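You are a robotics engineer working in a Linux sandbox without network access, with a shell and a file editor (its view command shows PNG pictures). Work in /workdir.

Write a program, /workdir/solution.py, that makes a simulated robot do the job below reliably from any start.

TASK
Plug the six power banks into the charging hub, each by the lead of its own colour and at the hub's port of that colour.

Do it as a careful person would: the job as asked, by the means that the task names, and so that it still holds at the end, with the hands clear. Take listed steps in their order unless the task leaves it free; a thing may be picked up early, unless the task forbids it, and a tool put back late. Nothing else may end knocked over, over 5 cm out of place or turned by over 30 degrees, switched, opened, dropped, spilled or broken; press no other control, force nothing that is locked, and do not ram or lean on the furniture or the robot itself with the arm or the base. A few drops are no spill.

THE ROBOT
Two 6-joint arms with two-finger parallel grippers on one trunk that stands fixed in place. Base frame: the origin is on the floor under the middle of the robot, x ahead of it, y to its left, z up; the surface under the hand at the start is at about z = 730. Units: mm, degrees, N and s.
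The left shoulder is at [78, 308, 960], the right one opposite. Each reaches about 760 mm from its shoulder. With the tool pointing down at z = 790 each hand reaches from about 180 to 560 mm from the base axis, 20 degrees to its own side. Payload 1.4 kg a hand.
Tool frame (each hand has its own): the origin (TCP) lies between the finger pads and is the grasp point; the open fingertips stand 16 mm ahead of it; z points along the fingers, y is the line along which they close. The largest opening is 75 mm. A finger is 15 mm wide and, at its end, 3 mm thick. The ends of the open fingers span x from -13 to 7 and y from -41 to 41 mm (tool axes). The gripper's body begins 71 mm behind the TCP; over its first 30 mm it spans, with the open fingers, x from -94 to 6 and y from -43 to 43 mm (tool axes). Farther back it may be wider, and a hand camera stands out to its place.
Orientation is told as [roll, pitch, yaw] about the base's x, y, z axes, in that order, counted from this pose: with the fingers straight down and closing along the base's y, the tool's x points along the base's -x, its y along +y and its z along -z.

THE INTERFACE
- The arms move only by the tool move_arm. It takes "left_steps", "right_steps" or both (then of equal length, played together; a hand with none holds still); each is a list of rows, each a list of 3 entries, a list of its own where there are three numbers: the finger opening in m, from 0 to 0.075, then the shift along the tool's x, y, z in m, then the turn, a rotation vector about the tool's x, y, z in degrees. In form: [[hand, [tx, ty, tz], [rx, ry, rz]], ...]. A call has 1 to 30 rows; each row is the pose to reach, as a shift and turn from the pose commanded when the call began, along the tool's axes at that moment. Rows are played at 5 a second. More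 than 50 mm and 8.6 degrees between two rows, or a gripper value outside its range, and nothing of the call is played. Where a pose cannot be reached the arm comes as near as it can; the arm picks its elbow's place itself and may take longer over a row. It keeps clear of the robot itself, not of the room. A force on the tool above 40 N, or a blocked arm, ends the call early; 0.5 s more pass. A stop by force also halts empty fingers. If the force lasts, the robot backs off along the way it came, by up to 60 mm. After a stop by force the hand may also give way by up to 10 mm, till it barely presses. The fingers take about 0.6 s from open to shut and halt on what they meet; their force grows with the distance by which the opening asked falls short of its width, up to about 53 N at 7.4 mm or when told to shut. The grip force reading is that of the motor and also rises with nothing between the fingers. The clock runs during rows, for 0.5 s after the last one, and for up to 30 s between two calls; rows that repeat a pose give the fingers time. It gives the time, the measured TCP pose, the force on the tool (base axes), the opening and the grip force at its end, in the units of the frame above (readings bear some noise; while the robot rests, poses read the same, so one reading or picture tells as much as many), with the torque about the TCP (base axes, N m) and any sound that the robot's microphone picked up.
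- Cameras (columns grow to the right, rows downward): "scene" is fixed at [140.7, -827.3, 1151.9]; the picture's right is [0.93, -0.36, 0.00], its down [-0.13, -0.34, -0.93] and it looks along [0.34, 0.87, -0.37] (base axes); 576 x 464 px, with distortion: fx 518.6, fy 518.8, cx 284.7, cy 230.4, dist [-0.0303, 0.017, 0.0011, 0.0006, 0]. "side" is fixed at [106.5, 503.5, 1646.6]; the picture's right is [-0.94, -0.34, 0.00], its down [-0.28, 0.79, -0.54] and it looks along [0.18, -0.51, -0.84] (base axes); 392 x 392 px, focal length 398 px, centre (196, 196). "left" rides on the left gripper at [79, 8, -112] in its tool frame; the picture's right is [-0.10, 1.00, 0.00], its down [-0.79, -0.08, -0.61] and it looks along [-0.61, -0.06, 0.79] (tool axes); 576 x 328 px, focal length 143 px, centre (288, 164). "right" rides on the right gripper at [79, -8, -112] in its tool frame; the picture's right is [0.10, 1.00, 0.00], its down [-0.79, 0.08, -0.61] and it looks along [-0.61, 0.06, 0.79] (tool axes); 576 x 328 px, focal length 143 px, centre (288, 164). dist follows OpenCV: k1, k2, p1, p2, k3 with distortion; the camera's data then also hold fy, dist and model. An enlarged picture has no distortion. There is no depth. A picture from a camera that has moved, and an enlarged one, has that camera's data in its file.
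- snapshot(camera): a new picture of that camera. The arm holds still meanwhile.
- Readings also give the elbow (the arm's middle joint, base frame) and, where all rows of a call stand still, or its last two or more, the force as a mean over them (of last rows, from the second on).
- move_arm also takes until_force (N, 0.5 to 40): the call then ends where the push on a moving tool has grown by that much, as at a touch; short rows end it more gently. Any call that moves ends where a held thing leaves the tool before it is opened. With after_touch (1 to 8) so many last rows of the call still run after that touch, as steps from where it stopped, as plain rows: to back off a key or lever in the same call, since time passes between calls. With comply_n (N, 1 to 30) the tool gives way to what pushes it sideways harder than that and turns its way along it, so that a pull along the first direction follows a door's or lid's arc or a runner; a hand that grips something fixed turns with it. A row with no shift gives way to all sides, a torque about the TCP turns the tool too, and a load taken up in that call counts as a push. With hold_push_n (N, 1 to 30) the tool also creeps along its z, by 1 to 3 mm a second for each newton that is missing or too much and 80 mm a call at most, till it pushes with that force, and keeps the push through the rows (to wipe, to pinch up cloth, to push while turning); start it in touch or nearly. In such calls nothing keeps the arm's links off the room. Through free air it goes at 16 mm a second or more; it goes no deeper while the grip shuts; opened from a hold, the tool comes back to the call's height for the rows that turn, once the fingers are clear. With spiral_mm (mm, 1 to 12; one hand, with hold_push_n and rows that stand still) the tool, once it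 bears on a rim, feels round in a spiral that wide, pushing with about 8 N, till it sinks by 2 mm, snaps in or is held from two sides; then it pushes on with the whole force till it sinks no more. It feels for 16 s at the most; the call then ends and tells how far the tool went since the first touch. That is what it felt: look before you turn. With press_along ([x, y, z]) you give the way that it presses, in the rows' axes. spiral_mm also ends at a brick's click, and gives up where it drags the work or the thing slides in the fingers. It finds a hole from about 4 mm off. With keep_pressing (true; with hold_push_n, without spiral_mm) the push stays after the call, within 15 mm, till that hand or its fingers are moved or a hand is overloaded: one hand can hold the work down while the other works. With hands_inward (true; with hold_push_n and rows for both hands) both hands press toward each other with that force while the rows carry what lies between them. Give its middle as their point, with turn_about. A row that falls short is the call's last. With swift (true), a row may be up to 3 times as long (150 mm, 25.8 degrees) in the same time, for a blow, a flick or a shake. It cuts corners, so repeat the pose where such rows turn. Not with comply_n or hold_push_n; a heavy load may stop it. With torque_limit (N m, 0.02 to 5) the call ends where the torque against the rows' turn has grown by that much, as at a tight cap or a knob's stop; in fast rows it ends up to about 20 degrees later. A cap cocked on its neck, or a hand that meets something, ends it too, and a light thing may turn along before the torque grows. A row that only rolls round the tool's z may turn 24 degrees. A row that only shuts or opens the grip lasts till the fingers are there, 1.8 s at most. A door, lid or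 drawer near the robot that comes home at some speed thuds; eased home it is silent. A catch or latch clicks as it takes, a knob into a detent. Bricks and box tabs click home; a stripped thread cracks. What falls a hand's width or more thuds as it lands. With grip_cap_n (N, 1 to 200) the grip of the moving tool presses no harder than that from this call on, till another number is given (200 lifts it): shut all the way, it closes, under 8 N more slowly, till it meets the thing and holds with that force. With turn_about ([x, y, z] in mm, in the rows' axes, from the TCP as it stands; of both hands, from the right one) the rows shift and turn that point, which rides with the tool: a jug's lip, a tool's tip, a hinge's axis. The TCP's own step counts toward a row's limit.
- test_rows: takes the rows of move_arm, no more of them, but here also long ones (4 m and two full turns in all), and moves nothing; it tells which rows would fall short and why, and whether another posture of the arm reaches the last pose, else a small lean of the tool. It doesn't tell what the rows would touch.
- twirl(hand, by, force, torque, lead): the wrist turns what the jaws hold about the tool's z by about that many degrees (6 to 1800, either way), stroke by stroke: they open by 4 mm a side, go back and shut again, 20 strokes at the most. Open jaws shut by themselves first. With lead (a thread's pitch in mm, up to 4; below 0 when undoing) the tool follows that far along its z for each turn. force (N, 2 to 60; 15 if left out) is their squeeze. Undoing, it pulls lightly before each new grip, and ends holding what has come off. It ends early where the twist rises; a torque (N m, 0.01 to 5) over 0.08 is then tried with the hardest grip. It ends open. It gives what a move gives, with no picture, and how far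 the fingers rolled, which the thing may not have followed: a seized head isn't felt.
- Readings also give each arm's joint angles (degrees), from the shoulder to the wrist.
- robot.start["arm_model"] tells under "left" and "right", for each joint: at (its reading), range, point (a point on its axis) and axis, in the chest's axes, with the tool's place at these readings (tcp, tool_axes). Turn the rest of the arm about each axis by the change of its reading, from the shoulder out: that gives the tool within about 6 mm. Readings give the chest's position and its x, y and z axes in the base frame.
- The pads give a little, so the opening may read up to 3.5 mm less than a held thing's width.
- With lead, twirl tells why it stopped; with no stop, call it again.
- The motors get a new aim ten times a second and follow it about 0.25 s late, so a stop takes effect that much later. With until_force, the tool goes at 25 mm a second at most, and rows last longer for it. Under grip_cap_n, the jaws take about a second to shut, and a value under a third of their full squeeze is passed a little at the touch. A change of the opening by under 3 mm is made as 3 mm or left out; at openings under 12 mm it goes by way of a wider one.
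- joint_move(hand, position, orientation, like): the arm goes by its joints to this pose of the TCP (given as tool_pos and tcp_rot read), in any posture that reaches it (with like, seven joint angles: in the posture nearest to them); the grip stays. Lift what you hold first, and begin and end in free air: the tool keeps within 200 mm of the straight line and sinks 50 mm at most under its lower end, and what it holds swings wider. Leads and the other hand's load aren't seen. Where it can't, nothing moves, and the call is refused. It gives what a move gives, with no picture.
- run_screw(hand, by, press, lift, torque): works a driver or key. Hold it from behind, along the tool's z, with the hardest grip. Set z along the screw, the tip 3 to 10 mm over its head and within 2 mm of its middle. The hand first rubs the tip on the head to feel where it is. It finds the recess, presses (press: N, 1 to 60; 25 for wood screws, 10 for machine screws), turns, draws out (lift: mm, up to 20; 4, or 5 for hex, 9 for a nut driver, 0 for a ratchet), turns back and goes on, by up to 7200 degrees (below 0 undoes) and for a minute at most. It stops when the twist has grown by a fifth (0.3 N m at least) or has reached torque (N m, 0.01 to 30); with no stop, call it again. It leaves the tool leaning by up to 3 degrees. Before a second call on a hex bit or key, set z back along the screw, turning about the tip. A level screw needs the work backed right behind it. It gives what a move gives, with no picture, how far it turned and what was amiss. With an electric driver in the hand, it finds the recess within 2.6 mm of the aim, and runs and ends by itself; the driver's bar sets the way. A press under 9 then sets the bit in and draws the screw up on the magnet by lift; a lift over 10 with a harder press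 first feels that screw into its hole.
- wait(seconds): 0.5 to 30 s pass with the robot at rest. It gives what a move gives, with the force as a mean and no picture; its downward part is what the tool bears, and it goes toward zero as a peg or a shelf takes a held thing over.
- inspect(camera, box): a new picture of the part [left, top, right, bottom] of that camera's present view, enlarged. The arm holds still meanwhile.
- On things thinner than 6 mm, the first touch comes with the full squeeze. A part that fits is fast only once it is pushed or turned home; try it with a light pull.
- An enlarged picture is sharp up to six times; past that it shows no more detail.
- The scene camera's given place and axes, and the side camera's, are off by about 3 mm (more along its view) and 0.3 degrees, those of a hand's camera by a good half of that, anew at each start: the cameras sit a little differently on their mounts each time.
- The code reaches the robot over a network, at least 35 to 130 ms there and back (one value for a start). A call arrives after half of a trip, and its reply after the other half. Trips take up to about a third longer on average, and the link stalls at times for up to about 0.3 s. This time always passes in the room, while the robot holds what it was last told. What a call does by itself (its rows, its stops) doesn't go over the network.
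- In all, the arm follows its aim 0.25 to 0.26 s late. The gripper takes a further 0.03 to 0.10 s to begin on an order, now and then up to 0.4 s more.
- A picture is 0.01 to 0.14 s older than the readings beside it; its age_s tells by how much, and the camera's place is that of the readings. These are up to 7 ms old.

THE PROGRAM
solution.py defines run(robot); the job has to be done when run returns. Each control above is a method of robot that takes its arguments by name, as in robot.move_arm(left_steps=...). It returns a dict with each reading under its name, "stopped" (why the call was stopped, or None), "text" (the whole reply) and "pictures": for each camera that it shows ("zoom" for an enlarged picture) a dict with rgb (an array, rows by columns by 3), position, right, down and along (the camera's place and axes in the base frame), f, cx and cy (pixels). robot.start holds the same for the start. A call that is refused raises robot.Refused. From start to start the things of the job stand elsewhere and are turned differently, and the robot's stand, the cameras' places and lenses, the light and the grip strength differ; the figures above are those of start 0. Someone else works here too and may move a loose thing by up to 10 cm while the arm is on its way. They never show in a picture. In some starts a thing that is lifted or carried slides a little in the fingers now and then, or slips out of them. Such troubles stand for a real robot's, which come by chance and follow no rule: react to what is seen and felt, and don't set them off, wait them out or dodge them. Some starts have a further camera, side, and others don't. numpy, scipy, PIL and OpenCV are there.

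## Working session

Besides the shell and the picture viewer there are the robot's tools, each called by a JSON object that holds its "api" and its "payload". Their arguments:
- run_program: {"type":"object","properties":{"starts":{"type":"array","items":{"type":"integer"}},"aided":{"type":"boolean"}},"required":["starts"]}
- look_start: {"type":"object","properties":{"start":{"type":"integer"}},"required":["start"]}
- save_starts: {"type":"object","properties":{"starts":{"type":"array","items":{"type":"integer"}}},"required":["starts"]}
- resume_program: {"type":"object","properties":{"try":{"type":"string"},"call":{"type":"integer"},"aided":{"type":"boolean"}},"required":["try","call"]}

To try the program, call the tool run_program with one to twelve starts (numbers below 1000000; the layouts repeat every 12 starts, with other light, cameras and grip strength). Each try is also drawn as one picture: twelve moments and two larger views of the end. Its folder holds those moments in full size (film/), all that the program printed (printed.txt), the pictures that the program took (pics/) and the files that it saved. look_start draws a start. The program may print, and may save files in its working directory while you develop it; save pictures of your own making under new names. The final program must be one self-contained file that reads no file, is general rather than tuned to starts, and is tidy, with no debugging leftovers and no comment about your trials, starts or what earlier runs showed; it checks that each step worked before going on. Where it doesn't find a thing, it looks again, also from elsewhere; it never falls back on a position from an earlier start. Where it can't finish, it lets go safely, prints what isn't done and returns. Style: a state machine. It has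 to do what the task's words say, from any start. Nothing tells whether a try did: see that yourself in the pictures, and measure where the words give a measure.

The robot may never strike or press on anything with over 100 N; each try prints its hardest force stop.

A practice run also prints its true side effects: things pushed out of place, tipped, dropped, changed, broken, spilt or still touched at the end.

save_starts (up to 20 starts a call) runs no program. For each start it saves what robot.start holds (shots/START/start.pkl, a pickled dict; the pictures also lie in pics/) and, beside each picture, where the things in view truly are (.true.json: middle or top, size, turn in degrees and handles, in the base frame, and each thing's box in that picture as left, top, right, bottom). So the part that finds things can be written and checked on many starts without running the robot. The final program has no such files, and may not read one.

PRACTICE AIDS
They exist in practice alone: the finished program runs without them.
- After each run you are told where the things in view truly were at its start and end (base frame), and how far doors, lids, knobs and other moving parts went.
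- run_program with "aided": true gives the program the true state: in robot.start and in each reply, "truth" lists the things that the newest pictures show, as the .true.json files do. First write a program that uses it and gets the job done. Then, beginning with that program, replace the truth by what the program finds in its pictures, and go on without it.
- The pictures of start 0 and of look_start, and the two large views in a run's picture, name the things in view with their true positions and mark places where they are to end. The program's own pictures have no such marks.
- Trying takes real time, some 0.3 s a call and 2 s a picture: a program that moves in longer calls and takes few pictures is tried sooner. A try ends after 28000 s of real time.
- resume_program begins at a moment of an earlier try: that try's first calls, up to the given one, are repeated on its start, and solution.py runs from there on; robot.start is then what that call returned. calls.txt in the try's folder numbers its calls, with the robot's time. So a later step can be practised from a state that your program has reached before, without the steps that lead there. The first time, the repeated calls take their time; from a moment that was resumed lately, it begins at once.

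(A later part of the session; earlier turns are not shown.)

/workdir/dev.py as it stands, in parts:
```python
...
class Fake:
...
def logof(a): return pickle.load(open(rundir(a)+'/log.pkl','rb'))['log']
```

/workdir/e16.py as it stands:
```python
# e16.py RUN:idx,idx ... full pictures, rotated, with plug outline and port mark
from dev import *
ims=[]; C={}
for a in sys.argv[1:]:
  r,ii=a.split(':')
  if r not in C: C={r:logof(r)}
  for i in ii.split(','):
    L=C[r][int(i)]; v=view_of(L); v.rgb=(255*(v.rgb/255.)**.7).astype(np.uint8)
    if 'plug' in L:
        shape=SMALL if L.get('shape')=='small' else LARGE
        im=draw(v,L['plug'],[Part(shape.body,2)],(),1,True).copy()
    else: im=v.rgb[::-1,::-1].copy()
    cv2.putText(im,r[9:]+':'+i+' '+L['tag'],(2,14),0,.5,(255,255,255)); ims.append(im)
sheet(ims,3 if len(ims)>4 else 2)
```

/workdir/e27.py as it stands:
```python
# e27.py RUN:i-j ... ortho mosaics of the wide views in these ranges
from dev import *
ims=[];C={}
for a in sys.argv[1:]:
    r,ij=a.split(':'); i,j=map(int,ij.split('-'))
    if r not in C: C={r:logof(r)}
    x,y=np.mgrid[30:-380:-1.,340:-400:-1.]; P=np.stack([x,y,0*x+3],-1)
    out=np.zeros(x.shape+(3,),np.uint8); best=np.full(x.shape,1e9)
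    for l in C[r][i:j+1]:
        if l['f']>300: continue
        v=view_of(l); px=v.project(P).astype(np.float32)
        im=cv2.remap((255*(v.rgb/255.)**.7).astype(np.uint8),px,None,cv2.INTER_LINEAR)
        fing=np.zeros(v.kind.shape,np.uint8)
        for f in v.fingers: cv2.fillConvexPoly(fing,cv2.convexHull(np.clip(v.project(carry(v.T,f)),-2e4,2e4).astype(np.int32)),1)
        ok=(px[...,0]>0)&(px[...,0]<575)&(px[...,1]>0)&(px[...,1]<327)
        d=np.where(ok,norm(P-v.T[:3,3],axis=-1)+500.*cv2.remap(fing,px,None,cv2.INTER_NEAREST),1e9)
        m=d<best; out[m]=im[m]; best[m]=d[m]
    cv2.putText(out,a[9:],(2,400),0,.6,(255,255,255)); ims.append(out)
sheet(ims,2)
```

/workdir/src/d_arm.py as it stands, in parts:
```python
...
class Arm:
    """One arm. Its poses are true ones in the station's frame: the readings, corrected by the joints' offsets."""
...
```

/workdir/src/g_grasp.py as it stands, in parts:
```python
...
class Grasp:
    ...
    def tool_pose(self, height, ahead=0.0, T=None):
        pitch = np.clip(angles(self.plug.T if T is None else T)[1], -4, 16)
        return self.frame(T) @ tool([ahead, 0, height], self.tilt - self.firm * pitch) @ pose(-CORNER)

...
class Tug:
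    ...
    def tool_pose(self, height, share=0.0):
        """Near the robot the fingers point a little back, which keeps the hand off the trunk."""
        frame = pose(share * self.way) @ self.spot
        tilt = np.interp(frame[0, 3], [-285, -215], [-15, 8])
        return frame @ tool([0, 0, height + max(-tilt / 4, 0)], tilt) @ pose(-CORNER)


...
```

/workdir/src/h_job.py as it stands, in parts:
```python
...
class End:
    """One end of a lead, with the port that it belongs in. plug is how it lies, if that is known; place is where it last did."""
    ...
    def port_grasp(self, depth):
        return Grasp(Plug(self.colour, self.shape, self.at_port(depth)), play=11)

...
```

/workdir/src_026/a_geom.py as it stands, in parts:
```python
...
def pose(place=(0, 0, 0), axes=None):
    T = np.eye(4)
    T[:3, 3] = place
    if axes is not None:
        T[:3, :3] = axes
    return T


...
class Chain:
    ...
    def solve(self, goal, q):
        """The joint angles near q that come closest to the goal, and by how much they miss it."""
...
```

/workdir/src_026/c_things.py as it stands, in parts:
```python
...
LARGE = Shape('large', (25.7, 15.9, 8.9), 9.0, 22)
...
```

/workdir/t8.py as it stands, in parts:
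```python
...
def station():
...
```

{"api": "run_program", "payload": {"starts": [1,2,3,8]}}

```text
start 1: the program ran to its end; ended at 1530 s after 1301 calls; force stops 0; side effects: none; picture: runs/030_start1/film.png
truly, at the start (base frame, mm): orange lead middle [297.0, 267.0, 733.0]; orange large plug middle [415.0, 303.0, 734.0], turned -70.0 degrees; orange small plug middle [397.0, 340.0, 734.0], turned -62.0 degrees; red lead middle [343.0, 228.0, 733.0]; red large plug middle [471.0, 245.0, 734.0], turned -92.0 degrees; red small plug middle [458.0, 201.0, 734.0], turned -86.0 degrees; blue lead middle [347.0, 136.0, 732.0]; blue large plug middle [455.0, 75.0, 734.0], turned -109.0 degrees; blue small plug middle [469.0, 117.0, 734.0], turned -109.0 degrees; yellow lead middle [372.0, 26.0, 732.0]; yellow large plug middle [495.0, 11.0, 734.0], turned -107.0 degrees; yellow small plug middle [482.0, -31.0, 734.0], turned -107.0 degrees; purple lead middle [321.0, -157.0, 732.0]; purple large plug middle [444.0, -140.0, 734.0], turned -72.0 degrees; purple small plug middle [430.0, -98.0, 734.0], turned -72.0 degrees; green lead middle [270.0, -236.0, 732.0]
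truly, at the end (base frame, mm): orange lead middle [342.0, 352.0, 668.0]; orange large plug middle [371.0, 197.0, 739.0], turned -4.0 degrees; orange small plug middle [328.0, 385.0, 478.0], turned -102.0 degrees; red lead middle [424.0, 205.0, 748.0]; red large plug middle [516.0, 72.0, 764.0], turned -103.0 degrees; red small plug middle [517.0, 314.0, 764.0], turned -87.0 degrees; blue lead middle [424.0, -11.0, 744.0]; blue large plug middle [518.0, 104.0, 764.0], turned -90.0 degrees; blue small plug middle [518.0, -125.0, 764.0], turned -91.0 degrees; yellow lead middle [429.0, 112.0, 750.0]; yellow large plug middle [517.0, -4.0, 764.0], turned -90.0 degrees; yellow small plug middle [517.0, 224.0, 764.0], turned -87.0 degrees; purple lead middle [433.0, -91.0, 748.0]; purple large plug middle [517.0, 32.0, 764.0], turned -90.0 degrees; purple small plug middle [516.0, -215.0, 764.0], turned -91.0 degrees; green lead middle [407.0, 178.0, 753.0]
orange small plug: it is not where it was seen
orange small plug: it is not where it was seen

start 2: the program ran to its end; ended at 1270 s after 1093 calls; force stops 0; side effects: none; picture: runs/030_start2/film.png
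truly, at the start (base frame, mm): orange lead middle [251.0, 190.0, 732.0]; orange large plug middle [371.0, 160.0, 734.0], turned -93.0 degrees; orange small plug middle [374.0, 204.0, 734.0], turned -93.0 degrees; red lead middle [350.0, 86.0, 732.0]; red large plug middle [458.0, 147.0, 734.0], turned -71.0 degrees; red small plug middle [473.0, 106.0, 734.0], turned -71.0 degrees; blue lead middle [317.0, -45.0, 733.0]; blue large plug middle [438.0, -20.0, 735.0], turned -63.0 degrees; blue small plug middle [422.0, 23.0, 735.0], turned -70.0 degrees; yellow lead middle [381.0, -15.0, 733.0]; yellow large plug middle [504.0, 2.0, 734.0], turned -91.0 degrees; yellow small plug middle [502.0, -42.0, 734.0], turned -91.0 degrees; purple lead middle [287.0, -131.0, 733.0]; purple large plug middle [387.0, -205.0, 734.0], turned -119.0 degrees; purple small plug middle [405.0, -165.0, 734.0], turned -116.0 degrees; green lead middle [308.0, -302.0, 732.0]
truly, at the end (base frame, mm): orange lead middle [409.0, -202.0, 746.0]; orange large plug middle [517.0, -140.0, 764.0], turned -89.0 degrees; orange small plug middle [517.0, -270.0, 764.0], turned -91.0 degrees; red lead middle [378.0, -100.0, 742.0]; red large plug middle [517.0, -32.0, 764.0], turned -90.0 degrees; red small plug middle [309.0, -90.0, 736.0], turned 115.0 degrees; blue lead middle [427.0, -112.0, 745.0]; blue large plug middle [517.0, 4.0, 764.0], turned -89.0 degrees; blue small plug middle [516.0, -224.0, 764.0], turned -91.0 degrees; yellow lead middle [428.0, 10.0, 746.0]; yellow large plug middle [517.0, -104.0, 764.0], turned -90.0 degrees; yellow small plug middle [518.0, 125.0, 764.0], turned -90.0 degrees; purple lead middle [434.0, -191.0, 745.0]; purple large plug middle [517.0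, -68.0, 764.0], turned -90.0 degrees; purple small plug middle [518.0, -314.0, 764.0], turned -91.0 degrees; green lead middle [409.0, 101.0, 746.0]
red small plug: it is not where it was seen
red small plug: it found no way there; nothing moved
red small plug: it found no way there; nothing moved
red small plug: it found no way there; nothing moved
red small plug: it found no way there; nothing moved
red small plug: it found no way there; nothing moved
red small plug: it is not where it was seen
Not done: the red small plug is not in its port.

start 3: the program ran to its end; ended at 1622 s after 1301 calls; force stops 0; side effects: none; picture: runs/030_start3/film.png
truly, at the start (base frame, mm): orange lead middle [291.0, 216.0, 732.0]; orange large plug middle [412.0, 243.0, 734.0], turned -67.0 degrees; orange small plug middle [394.0, 284.0, 734.0], turned -67.0 degrees; red lead middle [358.0, 222.0, 734.0]; red large plug middle [483.0, 196.0, 734.0], turned -129.0 degrees; red small plug middle [455.0, 162.0, 734.0], turned -129.0 degrees; blue lead middle [380.0, 39.0, 732.0]; blue large plug middle [504.0, 32.0, 734.0], turned -83.0 degrees; blue small plug middle [498.0, 76.0, 734.0], turned -83.0 degrees; yellow lead middle [373.0, -64.0, 732.0]; yellow large plug middle [486.0, -12.0, 734.0], turned -75.0 degrees; yellow small plug middle [497.0, -54.0, 734.0], turned -75.0 degrees; purple lead middle [313.0, -164.0, 734.0]; purple large plug middle [440.0, -161.0, 735.0], turned -77.0 degrees; purple small plug middle [422.0, -107.0, 734.0], turned -81.0 degrees; green lead middle [353.0, -189.0, 733.0]
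truly, at the end (base frame, mm): orange lead middle [414.0, -182.0, 742.0]; orange large plug middle [517.0, -90.0, 764.0], turned -89.0 degrees; orange small plug middle [516.0, -288.0, 734.0], turned -116.0 degrees; red lead middle [433.0, 141.0, 747.0]; red large plug middle [517.0, 19.0, 764.0], turned -91.0 degrees; red small plug middle [516.0, 264.0, 764.0], turned -87.0 degrees; blue lead middle [428.0, -51.0, 744.0]; blue large plug middle [517.0, 54.0, 764.0], turned -90.0 degrees; blue small plug middle [517.0, -174.0, 764.0], turned -92.0 degrees; yellow lead middle [428.0, 61.0, 748.0]; yellow large plug middle [518.0, -54.0, 764.0], turned -90.0 degrees; yellow small plug middle [518.0, 175.0, 764.0], turned -90.0 degrees; purple lead middle [423.0, -149.0, 761.0]; purple large plug middle [517.0, -18.0, 764.0], turned -90.0 degrees; purple small plug middle [517.0, -264.0, 764.0], turned -92.0 degrees; green lead middle [373.0, -186.0, 753.0]
green large plug: it is not where it was seen
green large plug: it is not where it was seen
purple small plug: it is not where it was seen
purple small plug: the right arm was stopped: stopped in row 9 (right hand): the held thing left the tool; the commanded pose is now the measured one
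purple small plug: it is not where it was seen
purple small plug: it is not where it was seen
green large plug: it is not where it was seen
green small plug: its cable is not where it was seen
green large plug: its cable slipped out of the fingers
green large plug: it is not where it was seen

start 8: the program ran to its end; ended at 1085 s after 830 calls; force stops 0; side effects: none; picture: runs/030_start8/film.png
truly, at the start (base frame, mm): orange lead middle [267.0, 190.0, 732.0]; orange large plug middle [384.0, 232.0, 734.0], turned -60.0 degrees; orange small plug middle [361.0, 270.0, 734.0], turned -60.0 degrees; red lead middle [359.0, 219.0, 734.0]; red large plug middle [481.0, 232.0, 734.0], turned -95.0 degrees; red small plug middle [477.0, 188.0, 734.0], turned -95.0 degrees; blue lead middle [324.0, 7.0, 732.0]; blue large plug middle [441.0, 48.0, 734.0], turned -61.0 degrees; blue small plug middle [419.0, 86.0, 734.0], turned -61.0 degrees; yellow lead middle [303.0, -101.0, 732.0]; yellow large plug middle [416.0, -48.0, 734.0], turned -75.0 degrees; yellow small plug middle [427.0, -91.0, 734.0], turned -75.0 degrees; purple lead middle [378.0, -66.0, 733.0]; purple large plug middle [498.0, -88.0, 734.0], turned -88.0 degrees; purple small plug middle [496.0, -44.0, 734.0], turned -88.0 degrees; green lead middle [351.0, -176.0, 732.0]
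truly, at the end (base frame, mm): orange lead middle [410.0, -153.0, 746.0]; orange large plug middle [518.0, -90.0, 764.0], turned -90.0 degrees; orange small plug middle [517.0, -220.0, 764.0], turned -90.0 degrees; red lead middle [415.0, 151.0, 752.0]; red large plug middle [517.0, 18.0, 764.0], turned -90.0 degrees; red small plug middle [518.0, 265.0, 764.0], turned 90.0 degrees; blue lead middle [429.0, -59.0, 746.0]; blue large plug middle [518.0, 54.0, 764.0], turned -90.0 degrees; blue small plug middle [517.0, -175.0, 764.0], turned -90.0 degrees; yellow lead middle [426.0, 61.0, 748.0]; yellow large plug middle [517.0, -54.0, 764.0], turned -91.0 degrees; yellow small plug middle [517.0, 175.0, 764.0], turned -89.0 degrees; purple lead middle [440.0, -141.0, 746.0]; purple large plug middle [517.0, -18.0, 764.0], turned -90.0 degrees; purple small plug middle [516.0, -264.0, 764.0], turned -92.0 degrees; green lead middle [409.0, 151.0, 744.0]
green small plug: it is not where it was seen
green small plug: a finger came down on it
green small plug: it is not where it was seen
orange small plug: the fingers shut to 0 mm on its cable
```

```bash
cd /workdir; python e20.py 030
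```

```text
== 030_start1

brypgo
@36 bS (-60,67,-20) t1.29#17 L firm drop ly2x0.81#22 g11.2
@61 bS (-79,68,-6) t1.28#25 R firm ly4x0.89#30 g11.2 go2 !snap F21>7.4
@96 bL (-72,18,52) t1.45#39 L firm ly2x0.84#42 g14.7 go4 !snap F22>8.9
rypgo
@145 rL (-59,195,-2) t1.50#59 L firm ly2x0.91#62 g14.8 go1 !snap F22>9.1
@173 rS (-48,144,53) t1.56#70 L firm ly2x0.84#73 g11.3 go3 F21>0.8 go4 F21>0.7 go1 !snap F21>5.9
ypgo
@251 yS (-48,-81,-17) t1.37#102 hook22
@254 yS trace L src(-48,-81) at(-182,-44) by(-113,113) c-1.1#104 p2.0
@268 yL (-148,16,-34) t1.54#108 L firm ly2x0.89#111 g14.8 go2 !snap F22>8.5
@299 yS (-153,-41,-29) t1.20#120 L firm co6.8 sn36 ly3x0.72#124 g11.3 go3 !snap F21>7.0
gpo
@351 gL (-144,-240,11) t1.18#140 R firm drop ly2x0.93#145 g14.7
@375 gL (-169,-135,45) t1.44#148 L firm ly2x0.86#151 g14.7 go1 !snap F22>9.1
@406 gS (-130,-256,-79) t1.25#159 L firm ly2x0.78#162 g11.2 go5 !snap F21>7.4
po
@457 pS (-100,-148,18) t1.10#180 awk5.4
@461 pS trace R src(-100,-148) at(-145,-163) by(-39,-10) c-3.3#182 p2.0
@475 pL (-87,-190,19) t1.18#186 R firm ly2x0.88#189 g14.7 go1 !snap F22>8.6
@503 pS (-104,-148,-60) t1.25#197 R firm sw35 co3.8 ly2x0.86#200 g11.2 go2 !snap F21>7.1
@535 oL (-108,291,68) t1.42#209 hook54
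@538 oL trace L src(-108,291) at(-204,123) by(49,184) c12.8#211 p1.8
@581 oS trace L src(-151,334) at(-160,281) by(-18,-68) c-2.8#232 p1.0
@608 oL (-79,295,90) t1.36#238 hook45
@611 oL trace L src(-79,295) at(-172,165) by(-124,124) c12.4#240 p2.0
@631 oL (-117,180,21) t1.16#247 hook12
@634 oL trace L src(-117,180) at(-185,180) by(-87,50) c-2.4#249 p1.6
@652 oS lost#255 T:it is not where it was seen
@661 oS lost#259
@664 oS trace L src(-274,330) at(-242,285) by(81,-81) c-2.3#265 p1.6
@717 oL trace L src(-189,336) at(-173,291) by(18,-68) c-2.9#286 p1.2
@746 oS (-155,151,-95) t0.93#293 R at6/180 co7.0 sn19 sh9 drop ly1x0.42#295 T:it is not where it was seen
@788 oL trace L src(-169,336) at(-161,289) by(18,-68) c-2.9#315 p1.6
@841 oL trace L src(-161,338) at(-158,290) by(-0,-70) c-2.9#336 p1.4
@893 oL trace L src(-156,338) at(-158,291) by(-0,-70) c-2.9#357 p1.4
@945 oL trace L src(-159,339) at(-159,291) by(-0,-70) c-2.9#378 p1.0
@997 oL trace L src(-161,339) at(-160,291) by(-0,-70) c-2.9#399 p1.2
@1049 oL trace L src(-166,339) at(-168,292) by(-0,-70) c-2.9#420 p1.2
@1101 oL trace L src(-167,339) at(-169,292) by(-0,-70) c-2.9#441 p1.0
@1130 oS lost#448
@1133 oS trace L src(-168,339) at(-170,292) by(-22,-82) c-2.7#454 p1.6
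@1186 oL trace L src(-189,333) at(-195,279) by(-0,-70) c-2.6#475 p1.3
@1238 oL trace L src(-206,328) at(-202,280) by(-0,-55) c-2.8#496 p1.4
@1290 oS trace
MAXCALLS
real 1739s cpu 83s calls 1301 sim 1530
== 030_start2

pbyrog
@36 pL (-143,-155,-29) t1.34#17 R firm ly2x0.91#20 g14.8 go2 !snap F22>8.9
@67 pS (-115,-118,-78) t1.27#29 R firm ly2x0.86#32 g11.2 go2 !snap F21>7.1
byrog
@111 bS (-103,81,19) t1.15#47 R firm ly2x0.83#50 g11.2 go1 !snap F21>6.2
@140 bL (-80,1,70) t1.30#58 R firm co2.7 sn17 ly4x0.81#63 g14.8 go2s F22>0.2 go2 !snap F22>9.2
yrog
@204 yS (-35,8,32) t1.35#84 hook31
@207 yS trace R src(-35,8) at(-179,-90) by(-95,-164) c-0.8#86 p1.4
@221 yL (-187,-73,54) t1.54#90 R firm sn21 ly2x0.82#93 g14.8 go3 !snap F22>8.8
@254 yS (-99,-138,-22) t1.18#103 awk11.9
@257 yS trace R src(-99,-138) at(-164,-108) by(-50,50) c-2.8#105 p1.8
@271 yS (-160,-115,-44) t1.58#109 L firm sn16 ly5x0.83#115 g11.2 go2 !snap F21>6.7
org
@323 oL (-159,211,-4) t1.46#130 R firm ly2x0.91#133 g14.8 go1 !snap F22>9.1
@353 oS (-148,238,78) t1.45#141 R firm ly2x0.86#144 g11.2 go1 F21>0.3 go1 !snap F21>6.0
rg
@409 rL (-72,197,19) t1.40#163 L firm ly2x0.81#166 g14.8 go3s !snap F22>8.0
@446 rS (-56,154,35) t1.27#178 hook8
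@449 rS trace L src(-56,154) at(-192,34) by(-0,-85) c-1.0#180 p2.2
@463 rS (-98,107,69) t1.20#184 awk17.8
@466 rS trace R src(-98,107) at(-186,-61) by(0,145) c-0.4#186 p1.4
@481 rS (-82,180,80) t1.44#190 hook36
@485 rS trace R src(-82,180) at(-180,34) by(42,-74) c18.4#192 p2.2
@500 rS (-102,132,81) t1.41#196 R firm sw40 co5.0 sh4 drop ly3x0.83#202 g11.2 SHORT SHORT SHORT
@535 rS (-168,124,32) t0.98#208 L firm ly2x0.56#211 g6.8
@557 rS (-124,121,26) t1.12#215 L firm ly1x0.38#217 T:it is not where it was seen
@567 rS (-123,122,24) t1.16#220 L firm ly3x0.49#224 g6.8
@590 rS (-150,132,33) t1.08#228 L firm ly6x0.67#235 g6.8
@618 rS (-181,131,41) t1.19#239 L firm ly4x0.53#244 g6.8
@643 rS (-228,-20,41) t0.99#248 L firm ly2x0.83#251 g6.8 SHORT SHORT SHORT
@667 rS (-245,-15,60) t0.96#255 R firm drop ly2x0.92#260 g6.8
@691 rS (-228,-55,37) t0.97#264 L firm sw5 co2.2 ly2x0.92#267 g6.8 SHORT SHORT SHORT T:it found no way there; nothing m SHORT
@719 rS (-208,-8,-4) t0.93#271 L firm sw5 co2.2 ly3x0.89#275 g6.8 SHORT SHORT SHORT
@748 rS (-237,-27,37) t0.95#279 L firm sw15 co2.6 SHORT ly3x0.73#283 g6.8 SHORT T:it found no way there; nothing m
@772 rS (-241,-18,38) t1.01#287 L firm sw20 co2.8 SHORT SHORT SHORT SHORT SHORT SHORT ly6x0.83#294 g6.8 SHORT T:it found no way there; nothing m
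gr
@819 gL (-99,-244,-6) t1.38#304 R firm co1.2 sn8 ly2x0.88#307 g14.8 go1 !snap F22>8.5
@849 gS (-105,-258,-67) t1.46#315 R firm drop ly2x0.89#320 g11.2
@872 gS (-233,-122,-69) t1.54#323 L firm ly2x0.86#326 g11.2 go1 !snap F21>7.0
@901 rS (-236,-16,32) t1.01#334 L firm sw20 co2.8 SHORT SHORT SHORT SHORT SHORT SHORT ly6x0.84#341 g6.8 SHORT SHORT T:it found no way there; nothing m SHORT
@939 rS (-221,77,-9) t0.95#345 L firm sw15 co2.6 SHORT SHORT SHORT SHORT SHORT SHORT ly6x0.83#352 g6.8 SHORT
@975 rS (-230,-17,6) t0.97#356 L at-6/0 co3.0 drop ly2x0.86#359 g6.8
@995 rS (-189,-29,-5) t1.01#363 L firm ly2x0.78#366 g6.8
@1018 rS (-220,-43,13) t0.99#370 L firm sw15 co2.6 SHORT SHORT SHORT SHORT SHORT SHORT ly6x0.86#377 g6.8 SHORT T:it found no way there; nothing m
@1055 rS lost#381 T:it is not where it was seen
review gL0.3 gS1.5 bL-0.2 bS-0.7 rL-0.2 pL0.1 pS1.3 yL-0.4 yS1.0 oL-0.4 oS-0.2
> finish  @1091 1267s
real 1494s cpu 65s calls 1093 sim 1270
== 030_start3

brygpo
@36 bS (-32,76,7) t1.43#17 R firm ly2x0.73#20 g11.2 go3 !snap F21>6.7
@71 bL (-22,31,43) t1.18#30 awk0.1
@74 bL trace R src(-22,31) at(-101,-48) by(-85,0) c-1.3#32 p1.3
@88 bL (-107,19,58) t1.25#36 R firm ly2x0.81#39 g14.7 go1 !snap F22>9.0
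rygpo
@132 rL (-47,197,-39) t1.36#53 L firm ly2x0.91#56 g14.7 go3 !snap F22>8.9
@165 rS (-99,130,40) t1.48#66 L firm ly2x0.81#69 g11.2 go1 F21>1.1 go4 F21>1.1 go2 !snap F21>8.0
gypo
@241 gL (-54,-203,-16) t1.43#97 R firm drop ly2x0.91#102 g14.7
@267 gL lost#106 T:it is not where it was seen
ygpo
@288 yS (-34,-56,21) t1.37#115 hook22
@291 yS trace R src(-34,-56) at(-142,-98) by(-126,-34) c-1.6#117 p2.0
@305 yL (-123,-27,18) t1.35#121 awk8.6
@308 yL trace R src(-123,-27) at(-192,-48) by(-82,-22) c-2.6#123 p1.8
@322 yS (-158,-88,21) t1.19#127 L firm co1.8 sn22 ly2x0.86#130 g11.2 go2 !snap F21>7.0
@354 yL (-177,-32,-89) t1.47#139 L firm sn14 ly2x0.71#142 g14.7 go2 !snap F22>8.6
gpo
@399 gL lost#157
@403 gL trace R src(-56,-254) at(-100,-236) by(-40,0) c-3.1#163 p3.1
@431 gL (-161,-141,54) t1.16#169 R firm sn24 drop ly1x0.39#173 T:it is not where it was seen
pgo
@459 pS (-105,-106,18) t1.08#182 awk5.6
@462 pS trace R src(-105,-106) at(-150,-121) by(-39,10) c-2.8#184 p1.8
@476 pL (-107,-160,10) t1.28#188 R firm sn5 ly2x0.80#191 g14.7 go2 !snap F22>8.5
@519 pS lost#206 T:it is not where it was seen
@528 pS lost#210
@531 pS trace R src(-206,-137) at(-239,-62) by(30,111) c0.8#216 p0.7 !left T:the right arm was stopped: stopp
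@554 pS lost#220
@557 pS trace R src(-236,-77) at(-232,-30) by(60,60) c-2.4#226 p1.3
@592 pS (-161,-60,-102) t1.05#235 L firm sw35 co5.4 sh12 drop ly2x0.41#240 T:it is not where it was seen
@611 pS (-159,-48,-86) t1.07#243 L firm sw25 co4.2 sh7 drop ly3x0.37#249 T:it is not where it was seen
ogp
@646 oL (-119,244,22) t1.45#258 L firm ly2x0.91#261 g14.7 go1 !snap F22>8.8
@674 oS (-133,249,75) t1.53#269 L firm drop ly2x0.86#274 g11.2
@698 oS (-138,202,66) t1.50#277 L firm drop ly2x0.84#282 g11.2
@721 oS (-185,179,73) t1.46#285 R firm ly2x0.84#288 g11.2 go2 !snap F21>7.5
gp
@767 gL lost#303
@770 gL trace R src(-170,-182) at(-202,-109) by(-87,50) c0.7#309 p2.6 !pop
review bL-0.7 bS-1.0 rL-1.0 rS-0.5 pL-0.2 yL-0.7 yS0.3 oL-0.7 oS-
gp
@887 gL trace L src(-212,-30) at(-250,-30) by(-10,-39) c-1.5#367 p1.1
@941 gL trace R src(-206,-65) at(-247,-92) by(-14,-53) c-2.1#388 p1.3
@969 gL lost#394 T:it is not where it was seen
gp
@990 gS (-263,-222,-102) t1.49#403 hook48
@993 gS trace L src(-263,-222) at(-162,-17) by(-95,164) c19.0#405 T:its cable is not where it was se
gp
@1018 gL lost#415
@1021 gL trace R src(-125,-44) at(-252,-138) by(30,-111) c-0.6#421 p1.1
@1055 gS (-263,-315,-125) t1.29#430 hook50
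@1059 gS trace R src(-263,-315) at(-213,-92) by(55,0) c25.2#432 p1.5
@1102 gL trace R src(-113,-51) at(-215,-231) by(-71,-71) c-0.1#453 p0.7 T:its cable slipped out of the fin
gp
@1141 gS (-300,-364,-120) t1.07#463 hook53
@1144 gS trace R src(-300,-364) at(-209,-130) by(39,10) c37.1#465 p1.8
@1160 gS (-288,-350,-112) t1.13#470 hook53
@1163 gS trace R src(-288,-350) at(-260,-275) by(100,58) c-1.6#472 p1.1
@1188 gL lost#481 T:it is not where it was seen
pg
@1238 pS trace L src(-92,-52) at(-180,-80) by(-82,-22) c-2.3#507 p2.0
@1261 pS (-162,-79,5) t0.99#511 R firm co1.6 sn26 ly2x0.80#514 g11.2 go3 !snap F21>7.9
@1297 gL lost#525
@1300 gL trace
MAXCALLS
real 1866s cpu 96s calls 1301 sim 1622
== 030_start8

gpybro
@36 gL (-58,-148,3) t1.41#17 R firm ly2x0.91#20 g14.7 go2 !snap F22>8.5
@67 gS (-50,-188,-46) t1.48#29 R firm drop ly2x0.86#34 g11.1
@90 gS (-90,-155,-62) t1.48#37 L firm ly6x0.83#44 g11.3 BAD
@125 gS (-82,-142,-62) t1.44#49 L firm ly4x0.26#54 T:it is not where it was seen
@148 gS (-82,-142,-62) t1.44#57 L firm T:a finger came down on it
@167 gS (-81,-142,-62) t1.50#63 L firm ly2x0.00#66 T:it is not where it was seen
@186 gS (-82,-142,-62) t1.44#69 L firm ly6x0.86#76 g11.3 BAD
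@221 gS (-92,-173,-66) t1.48#81 R firm drop ly2x0.89#86 g11.1
@245 gS (-62,153,53) t1.27#89 L firm ly2x0.89#92 g11.1 go2 !snap F21>7.0
pybro
@289 pS (-42,-41,3) t1.38#107 R firm sn19 ly2x0.86#110 g11.1 go2 !snap F21>6.2
@322 pL (-39,-98,45) t1.24#119 R firm ly2x0.79#122 g14.7 go1 !snap F22>7.5
ybro
@364 yS (-102,-90,15) t1.54#136 L firm co3.7 sn19 ly2x0.86#139 g11.1 go3 F21>0.2 go1 !snap F21>7.4
@411 yL (-102,-33,-66) t1.41#154 L firm ly3x0.91#158 g14.7 go3 !snap F22>8.3
bro
@459 bL (-87,48,5) t1.48#174 L firm ly2x0.84#177 g14.7 go2 !snap F22>8.4
@491 bS (-64,111,3) t1.25#186 hook12
@494 bS trace L src(-64,111) at(-140,107) by(-82,-22) c-2.6#188 p1.7
@508 bS (-136,136,29) t1.22#192 R firm co5.0 sn30 ly5x0.81#198 g11.3 go1 !snap F21>7.0
ro
@558 rS (-52,189,-6) t1.22#212 hook12
@562 rS trace L src(-52,189) at(-140,188) by(-82,22) c-2.2#214 p1.9
@576 rL (-51,233,-4) t1.56#218 awk7.2
@579 rL trace L src(-51,233) at(-98,238) by(-40,0) c-3.3#220 p1.1
@593 rL (-96,229,-11) t1.48#224 L firm ly2x0.93#227 g14.7 go3 !snap F22>8.4
@627 rS (-117,190,19) t1.29#237 L firm co3.7 sn24 ly2x0.46#240 g11.3 go2 F21>0.4 go2 F21>0.8 go3 F21>0.8 go1 !snap F21>7.8
@703 oL (-169,228,41) t1.33#267 R firm ly2x0.89#270 g14.7 go2 !snap F22>8.9
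@735 oS (-179,247,85) t1.45#279 hook24
@738 oS trace R src(-179,247) at(-181,100) by(-80,-139) c-1.3#281 p0.4 T:the fingers shut to 0 mm on its 
@753 oS (-180,244,88) t1.41#285 hook24
@756 oS trace R src(-180,244) at(-181,98) by(-72,-126) c-1.2#287 p1.5
@771 oS (-225,105,87) t1.37#291 R firm ly2x0.89#294 g11.1 go1 !snap F21>7.3
review gL0.6 gS0.5 bL0.3 bS-0.2 rL-0.2 rS0.5 pL-0.2 pS0.0 yL-0.4 yS2.6 oL-0.4 oS0.3
> finish  @828 1082s
real 1345s cpu 51s calls 830 sim 1085
```

```bash
cd /workdir && grep -n "^choose o\|  tug.*#\(211\|240\)" runs/030_start1/out.txt | head -4; python e27.py 030_start1:8-17 030_start1:205-211 030_start1:212-232 030_start2:171-180 030_start2:181-186 030_start2:187-192
```

```text
237:choose o oL(-110,289,68):11.6ryg oS(-135,281,62):10.6yg
242:  tug left [-108.3 290.8] [-204.0 123.2] [49.2 183.5] cost 12.8 best 12.8 hook 58 [-152.6 110.1] #211
245:choose o oL(-81,293,103):10.1rg oS(-):20.0
250:choose o oL(-79,293,89):10.0ryg oS(-171,324,91):10.0rg
```

View /workdir/v/m.png

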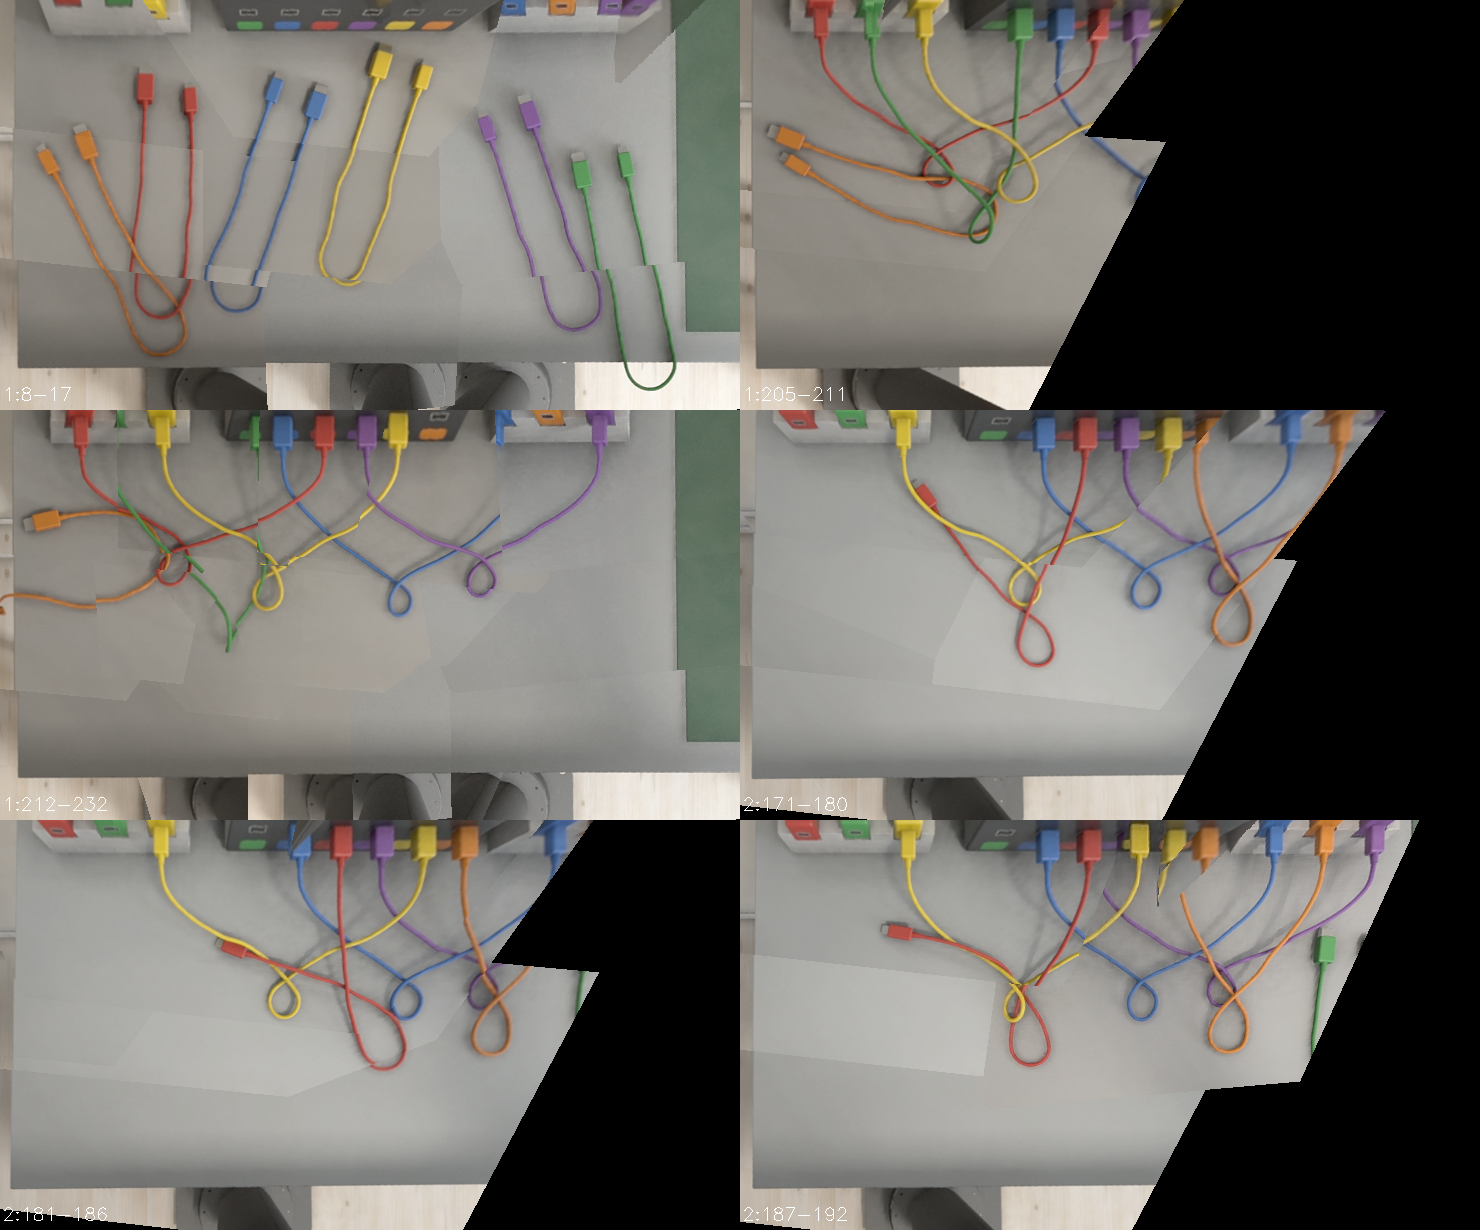

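```bash
cd /workdir && python e27.py 030_start2:204-208 030_start2:246-258 030_start2:353-356 030_start3:8-17 030_start3:88-99 030_start3:103-115
```

```text
(no output)
```

View /workdir/v/m.png

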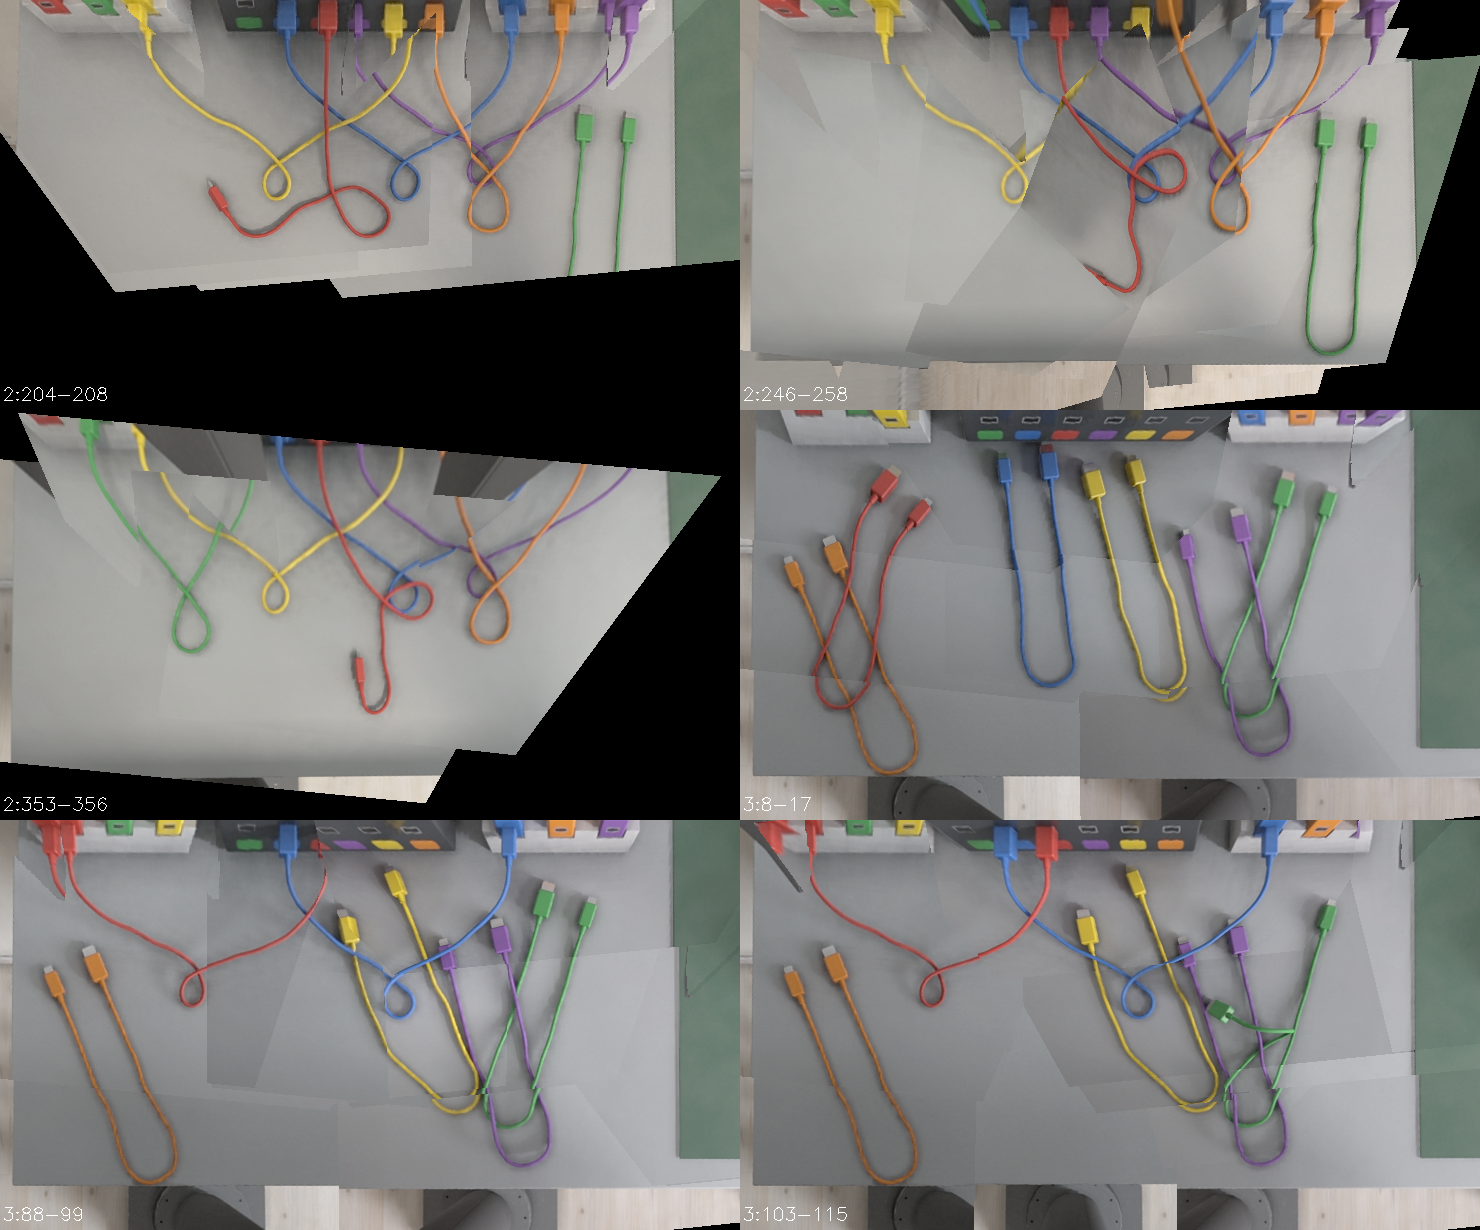

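```bash
cd /workdir && sed -n '/@90 /,/@221 /p' runs/030_start8/out.txt | cut -c1-150 | grep -v "^>\|choose" | head -44; python e16.py 030_start8:38,39,50,51,52,54,58,65,66
```

```text
  study [-90.0 -155.2 4.1] [-2.2 0.5 -62.4] 1.48 #37
  grasp left firm play 14 sweep 0 cost -0.0 first -0.0 snag 0 shove 0 
  lying 0.83 [2.1 -1.8 7.3] 11.4 [-1.2 5.1 -61.7] corner [2.7 4.7 49.4] #39
  err [-23.4 -5.1 -26.7]
  err [-6.1 -3.2 13.3]
  err [-10.5 -3.7 5.4]
  err [-17.2 -5.3 -12.9]
  lying 0.74 [8.2 -7.4 -1.1] 10.4 [-1.1 4.8 -60.7] corner [-19.2 -5.7 -0.7] #40
  lying 0.89 [-1.0 -1.8 -0.7] 9.7 [-1.0 4.1 -61.0] corner [-14.1 -4.0 2.1] #41
  lying 0.89 [0.4 -0.5 -0.2] 9.4 [-1.0 4.2 -61.3] corner [-8.0 -4.5 5.5] #42
  lying 0.89 [0.1 -0.2 -0.2] 9.2 [-1.0 4.1 -61.2] corner [-8.0 -4.4 4.4] #43
  lying 0.83 [0.8 -0.9 -0.4] 8.8 [-0.9 4.1 -61.5] corner [-9.6 -5.1 0.8] #44
  gap 11.3 [-9.5 -5.2 0.8]
  held 0.75 [1.0 -0.6 -0.7] [-0.7 -1.5 -0.4] gap 11.3 seat [10.5 -0.6 -1.5 -0.8 0.7 -0.4] #46
  BAD SEAT
  study [-81.6 -142.3 4.1] [-3.5 0.4 -61.5] 1.44 #49
  grasp left firm play 14 sweep 0 cost -0.0 first -0.0 snag 0 shove 0 
  lying 0.88 [0.6 -1.8 1.1] 5.2 [-2.5 7.2 -60.4] corner [1.1 4.8 54.4] #51
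  err [-24.6 -5.8 -20.1]
  err [-7.6 -3.3 14.9]
  err [-17.8 -5.0 -5.9]
  err [-16.8 -4.8 -0.4]
  lying 0.85 [0.6 -0.7 0.4] 5.6 [-2.5 8.1 -60.5] corner [-13.5 -3.7 -0.0] #52
  lying 0.88 [-0.1 -0.1 -0.0] 5.6 [-2.3 7.9 -60.5] corner [-8.5 -4.2 1.2] #53
  lying 0.26 [0.0 0.0 0.0] 5.6 [-2.3 7.9 -60.5] corner [-22.8 -9.5 -27.1] #54
TROUBLE it is not where it was seen
  study [-81.5 -142.3 4.1] [-3.1 0.4 -61.7] 1.44 #57
  grasp left firm play 9 sweep 0 cost 0.4 first 1.9 snag 0 shove 0 
  lying 0.88 [0.7 -2.1 0.9] 5.0 [-2.1 7.3 -60.5] corner [2.4 6.6 58.6] #59
  err [-25.7 -7.3 -22.5]
  err [-12.1 -4.5 10.4]
  err [-17.9 -5.0 -2.8]
  err [-15.3 -4.1 -0.3]
  lying 0.56 [0.5 0.3 -0.4] 4.6 [-1.3 7.7 -60.7] corner [-24.8 -7.3 -0.2] #60
TROUBLE a finger came down on it
  study [-81.3 -142.4 4.1] [-3.8 0.4 -61.8] 1.50 #63
  grasp left firm play 14 sweep 0 cost -0.0 first 3.5 snag 0 shove 0 
  lying 0.88 [0.1 -0.0 3.7] 7.9 [-2.3 8.3 -60.8] corner [5.2 5.1 57.5] #65
  err [-30.9 -8.1 -28.1]
  err [-11.3 -3.3 14.0]
  err [-19.2 -5.9 0.0]
  err [-18.4 -4.5 0.4]
  lying 0.00 [0.0 0.0 0.0] 7.9 [-2.3 8.3 -60.8] corner [-24.8 -6.7 -18.8] #66
TROUBLE it is not where it was seen
```

```bash
cd /workdir && python - <<'E'
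from dev import *
L=logof('030_start8')
for i in (38,39,40,41,44,50,51,52,54,65,66,21,33): print(i,L[i]['side'],L[i]['q'].round(1),L[i]['offsets'].round(1),L[i]['hand'][:3,3].round(0))
r=Fake(8); print(np.array(r.start['arm_model']['left']['range']), r.start['arm_model']['left']['at'])
L=logof('026_start6')
for i in (232,233,234,239,240,256,257,262,263): print(i,L[i]['side'],L[i]['q'].round(1),L[i]['hand'][:3,3].round(0))
E
```

```text
38 left [ 46.7  70.7  36.5  47.5  81.2 -15.5] [ 4.3  1.9 -2.3 -3.9  1.5  1.7] [ 451. -136.  796.]
39 left [ 46.7  70.7  36.5  47.5  81.2 -15.5] [ 4.2  1.9 -2.3 -4.6  1.8  1.9] [ 451. -136.  796.]
40 left [ 47.4  83.1  21.4  55.8  81.9 -15.5] [ 4.2  1.9 -2.3 -4.6  1.8  1.9] [ 441. -131.  748.]
41 left [ 47.5  82.5  22.6  53.7  82.3 -14.5] [ 4.2  1.9 -2.3 -4.6  1.8  1.9] [ 444. -136.  749.]
44 left [ 47.7  82.6  23.2  51.6  82.1 -14.6] [ 4.2  1.9 -2.3 -4.6  1.8  1.9] [ 446. -142.  747.]
50 left [ 45.2  68.2  41.3  45.   80.4 -16.3] [ 4.3  1.9 -2.3 -3.9  1.5  1.7] [ 458. -124.  798.]
51 left [ 45.2  68.2  41.3  45.   80.4 -16.3] [ 4.2  2.  -2.1 -4.2  1.6  1.6] [ 458. -124.  798.]
52 left [ 46.3  76.8  34.5  48.9  82.8 -15.1] [ 4.2  2.  -2.1 -4.2  1.6  1.6] [ 446. -118.  746.]
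54 left [ 46.8  85.6  22.   56.3  83.3 -15. ] [ 4.2  2.  -2.1 -4.2  1.6  1.6] [ 438. -114.  721.]
65 left [ 45.2  68.6  39.2  46.4  80.5 -16.5] [ 4.2  2.  -2.1 -4.2  1.6  1.7] [ 460. -125.  803.]
66 left [ 46.3  84.2  22.4  58.2  83.1 -15.7] [ 4.2  2.  -2.1 -4.2  1.6  1.7] [ 439. -108.  731.]
21 right [ 46.9  49.4  75.1  30.2 111.4  44. ] [-4.4  0.4  1.7  1.9  0.2 -0.8] [446.  65. 812.]
33 right [ 22.   34.9 101.9  26.4 116.5  65.9] [-4.   0.4  1.6  1.9  0.2 -0.6] [ 477. -173.  803.]
[[-148.  173.]
 [ -88.  118.]
 [   0.    0.]
 [   2.  175.]
 [ -88.   88.]
 [   2.  178.]
 [-118.  118.]] [26.77, 8.49, 0.0, 92.26, 79.95, 90.41, 26.8]
232 left [ 44.7  59.1  47.6  42.3  78.3 -21. ] [ 464. -126.  856.]
233 left [ 44.7  59.1  47.6  42.3  78.3 -21. ] [ 464. -126.  856.]
234 left [ 47.1  21.1 139.5  -0.8  82.3 -20.3] [257.  78. 755.]
239 left [30.3 64.1 13.8 79.8 86.5 -0.9] [517.  23. 947.]
240 left [ 55.6  28.2 110.9  18.2  86.4 -12.8] [288. -34. 808.]
256 left [ 89.4  24.6  87.6  24.1  92.  -35.4] [  97. -218.  966.]
257 left [ 89.4  24.6  87.6  24.1  92.  -35.4] [  97. -218.  966.]
262 left [ 52.3  41.5  88.   15.6  86.3 -13.4] [ 380. -115.  826.]
263 left [48.7 55.4 77.1 23.8 85.9 -9.3] [397. -90. 752.]
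```

```bash
cd /workdir && cat > e28.py <<'E'
# statistics of descents and alignments against the elbow angle
import pickle,glob,re,sys,numpy as np
D=[];A=[]
for d in sorted(sum([glob.glob('runs/%s*'%a) for a in sys.argv[1:]],[])):
    L=pickle.load(open(d+'/log.pkl','rb'))['log']; errs=[]; tips=[]; 
    for l in open(d+'/out.txt'):
        p=re.findall(r'#(\d+)',l)
        if l.startswith('  err'): errs.append([float(v) for v in re.findall(r'-?[\d.]+',l)])
        elif l.startswith('  lying'):
            if errs: D.append((L[int(p[0])]['q'][2],len(errs),np.linalg.norm(errs[0]),np.linalg.norm(errs[-1]))); errs=[]
        elif l.startswith('> offer'): tips=[]
        elif l.startswith('  tip'): tips.append(int(p[0]))
        elif l.startswith('  go'): n=len(tips)
        elif l.startswith('  F 2') and tips and int(l.split()[1])<23: A.append((L[tips[-1]]['q'][2],n,'snap' in prev2 or 'snap' in prev1))
        prev2,prev1=(prev1 if 'prev1' in dir() else ''),l
D=np.array(D);A=np.array(A,float)
for a,b in zip((0,35,45,55,65,80,100,120),(35,45,55,65,80,100,120,180)):
    m=(D[:,0]>=a)&(D[:,0]<b); k=(A[:,0]>=a)&(A[:,0]<b)
    print(a,b,'descents',m.sum(),D[m,1:].mean(0).round(1) if m.any() else '','| aligns',k.sum(),A[k,1:].mean(0).round(2) if k.any() else '')
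E
python e28.py 025 026 030; python - <<'E'
from dev import *
r=Fake(0)
for side in('left','right'):
  a=Arm(r,side)
  for hub in(-100,-50,0,50,100):
    a.station=pose([530,hub,730]); out=[]
    for y in (265,220,175,90,54,18,-18,-54,-90,-175,-220,-265):
        e=End(0,LARGE,y); T=e.port_grasp(8).tool_pose(0); goal=a.station@T
        swing=a.sign*np.degrees(np.arctan2(*(a.chain.points[0]-goal[:3,3])[1::-1]*[1,-1]))
        q,m=a.chain.solve(goal,np.array([swing,40,90,30,90,0.])); out.append('%4d'%q[2] if m<.5 else '   -')
    print(side,hub,''.join(out))
  break
E
```

```text
0 35 descents 6 [ 3.  23.6 13. ] | aligns 1 [1. 1.]
35 45 descents 5 [1.8 9.3 4.8] | aligns 9 [4.   0.89]
45 55 descents 9 [1.2 2.8 2.4] | aligns 4 [2.5 1. ]
55 65 descents 5 [ 2.2 10.2  3.2] | aligns 6 [2.33 1.  ]
65 80 descents 27 [1.2 2.9 2.3] | aligns 20 [2.2  0.95]
80 100 descents 42 [1.5 3.  2.1] | aligns 37 [2.   0.92]
100 120 descents 62 [1.4 8.3 7.8] | aligns 74 [1.81 0.77]
120 180 descents 55 [1.5 5.1 6.4] | aligns 0 
left -100  101  96  88  68  55  34   -   -   -   -   -   -
left -50  106 102  96  81  72  60  44   -   -   -   -   -
left 0  108 106 102  91  84  76  65  51  24   -   -   -
left 50  109 108 106  98  93  87  79  70  57   -   -   -
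left 100  107 109 108 104 100  95  90  82  74  39   -   -
```

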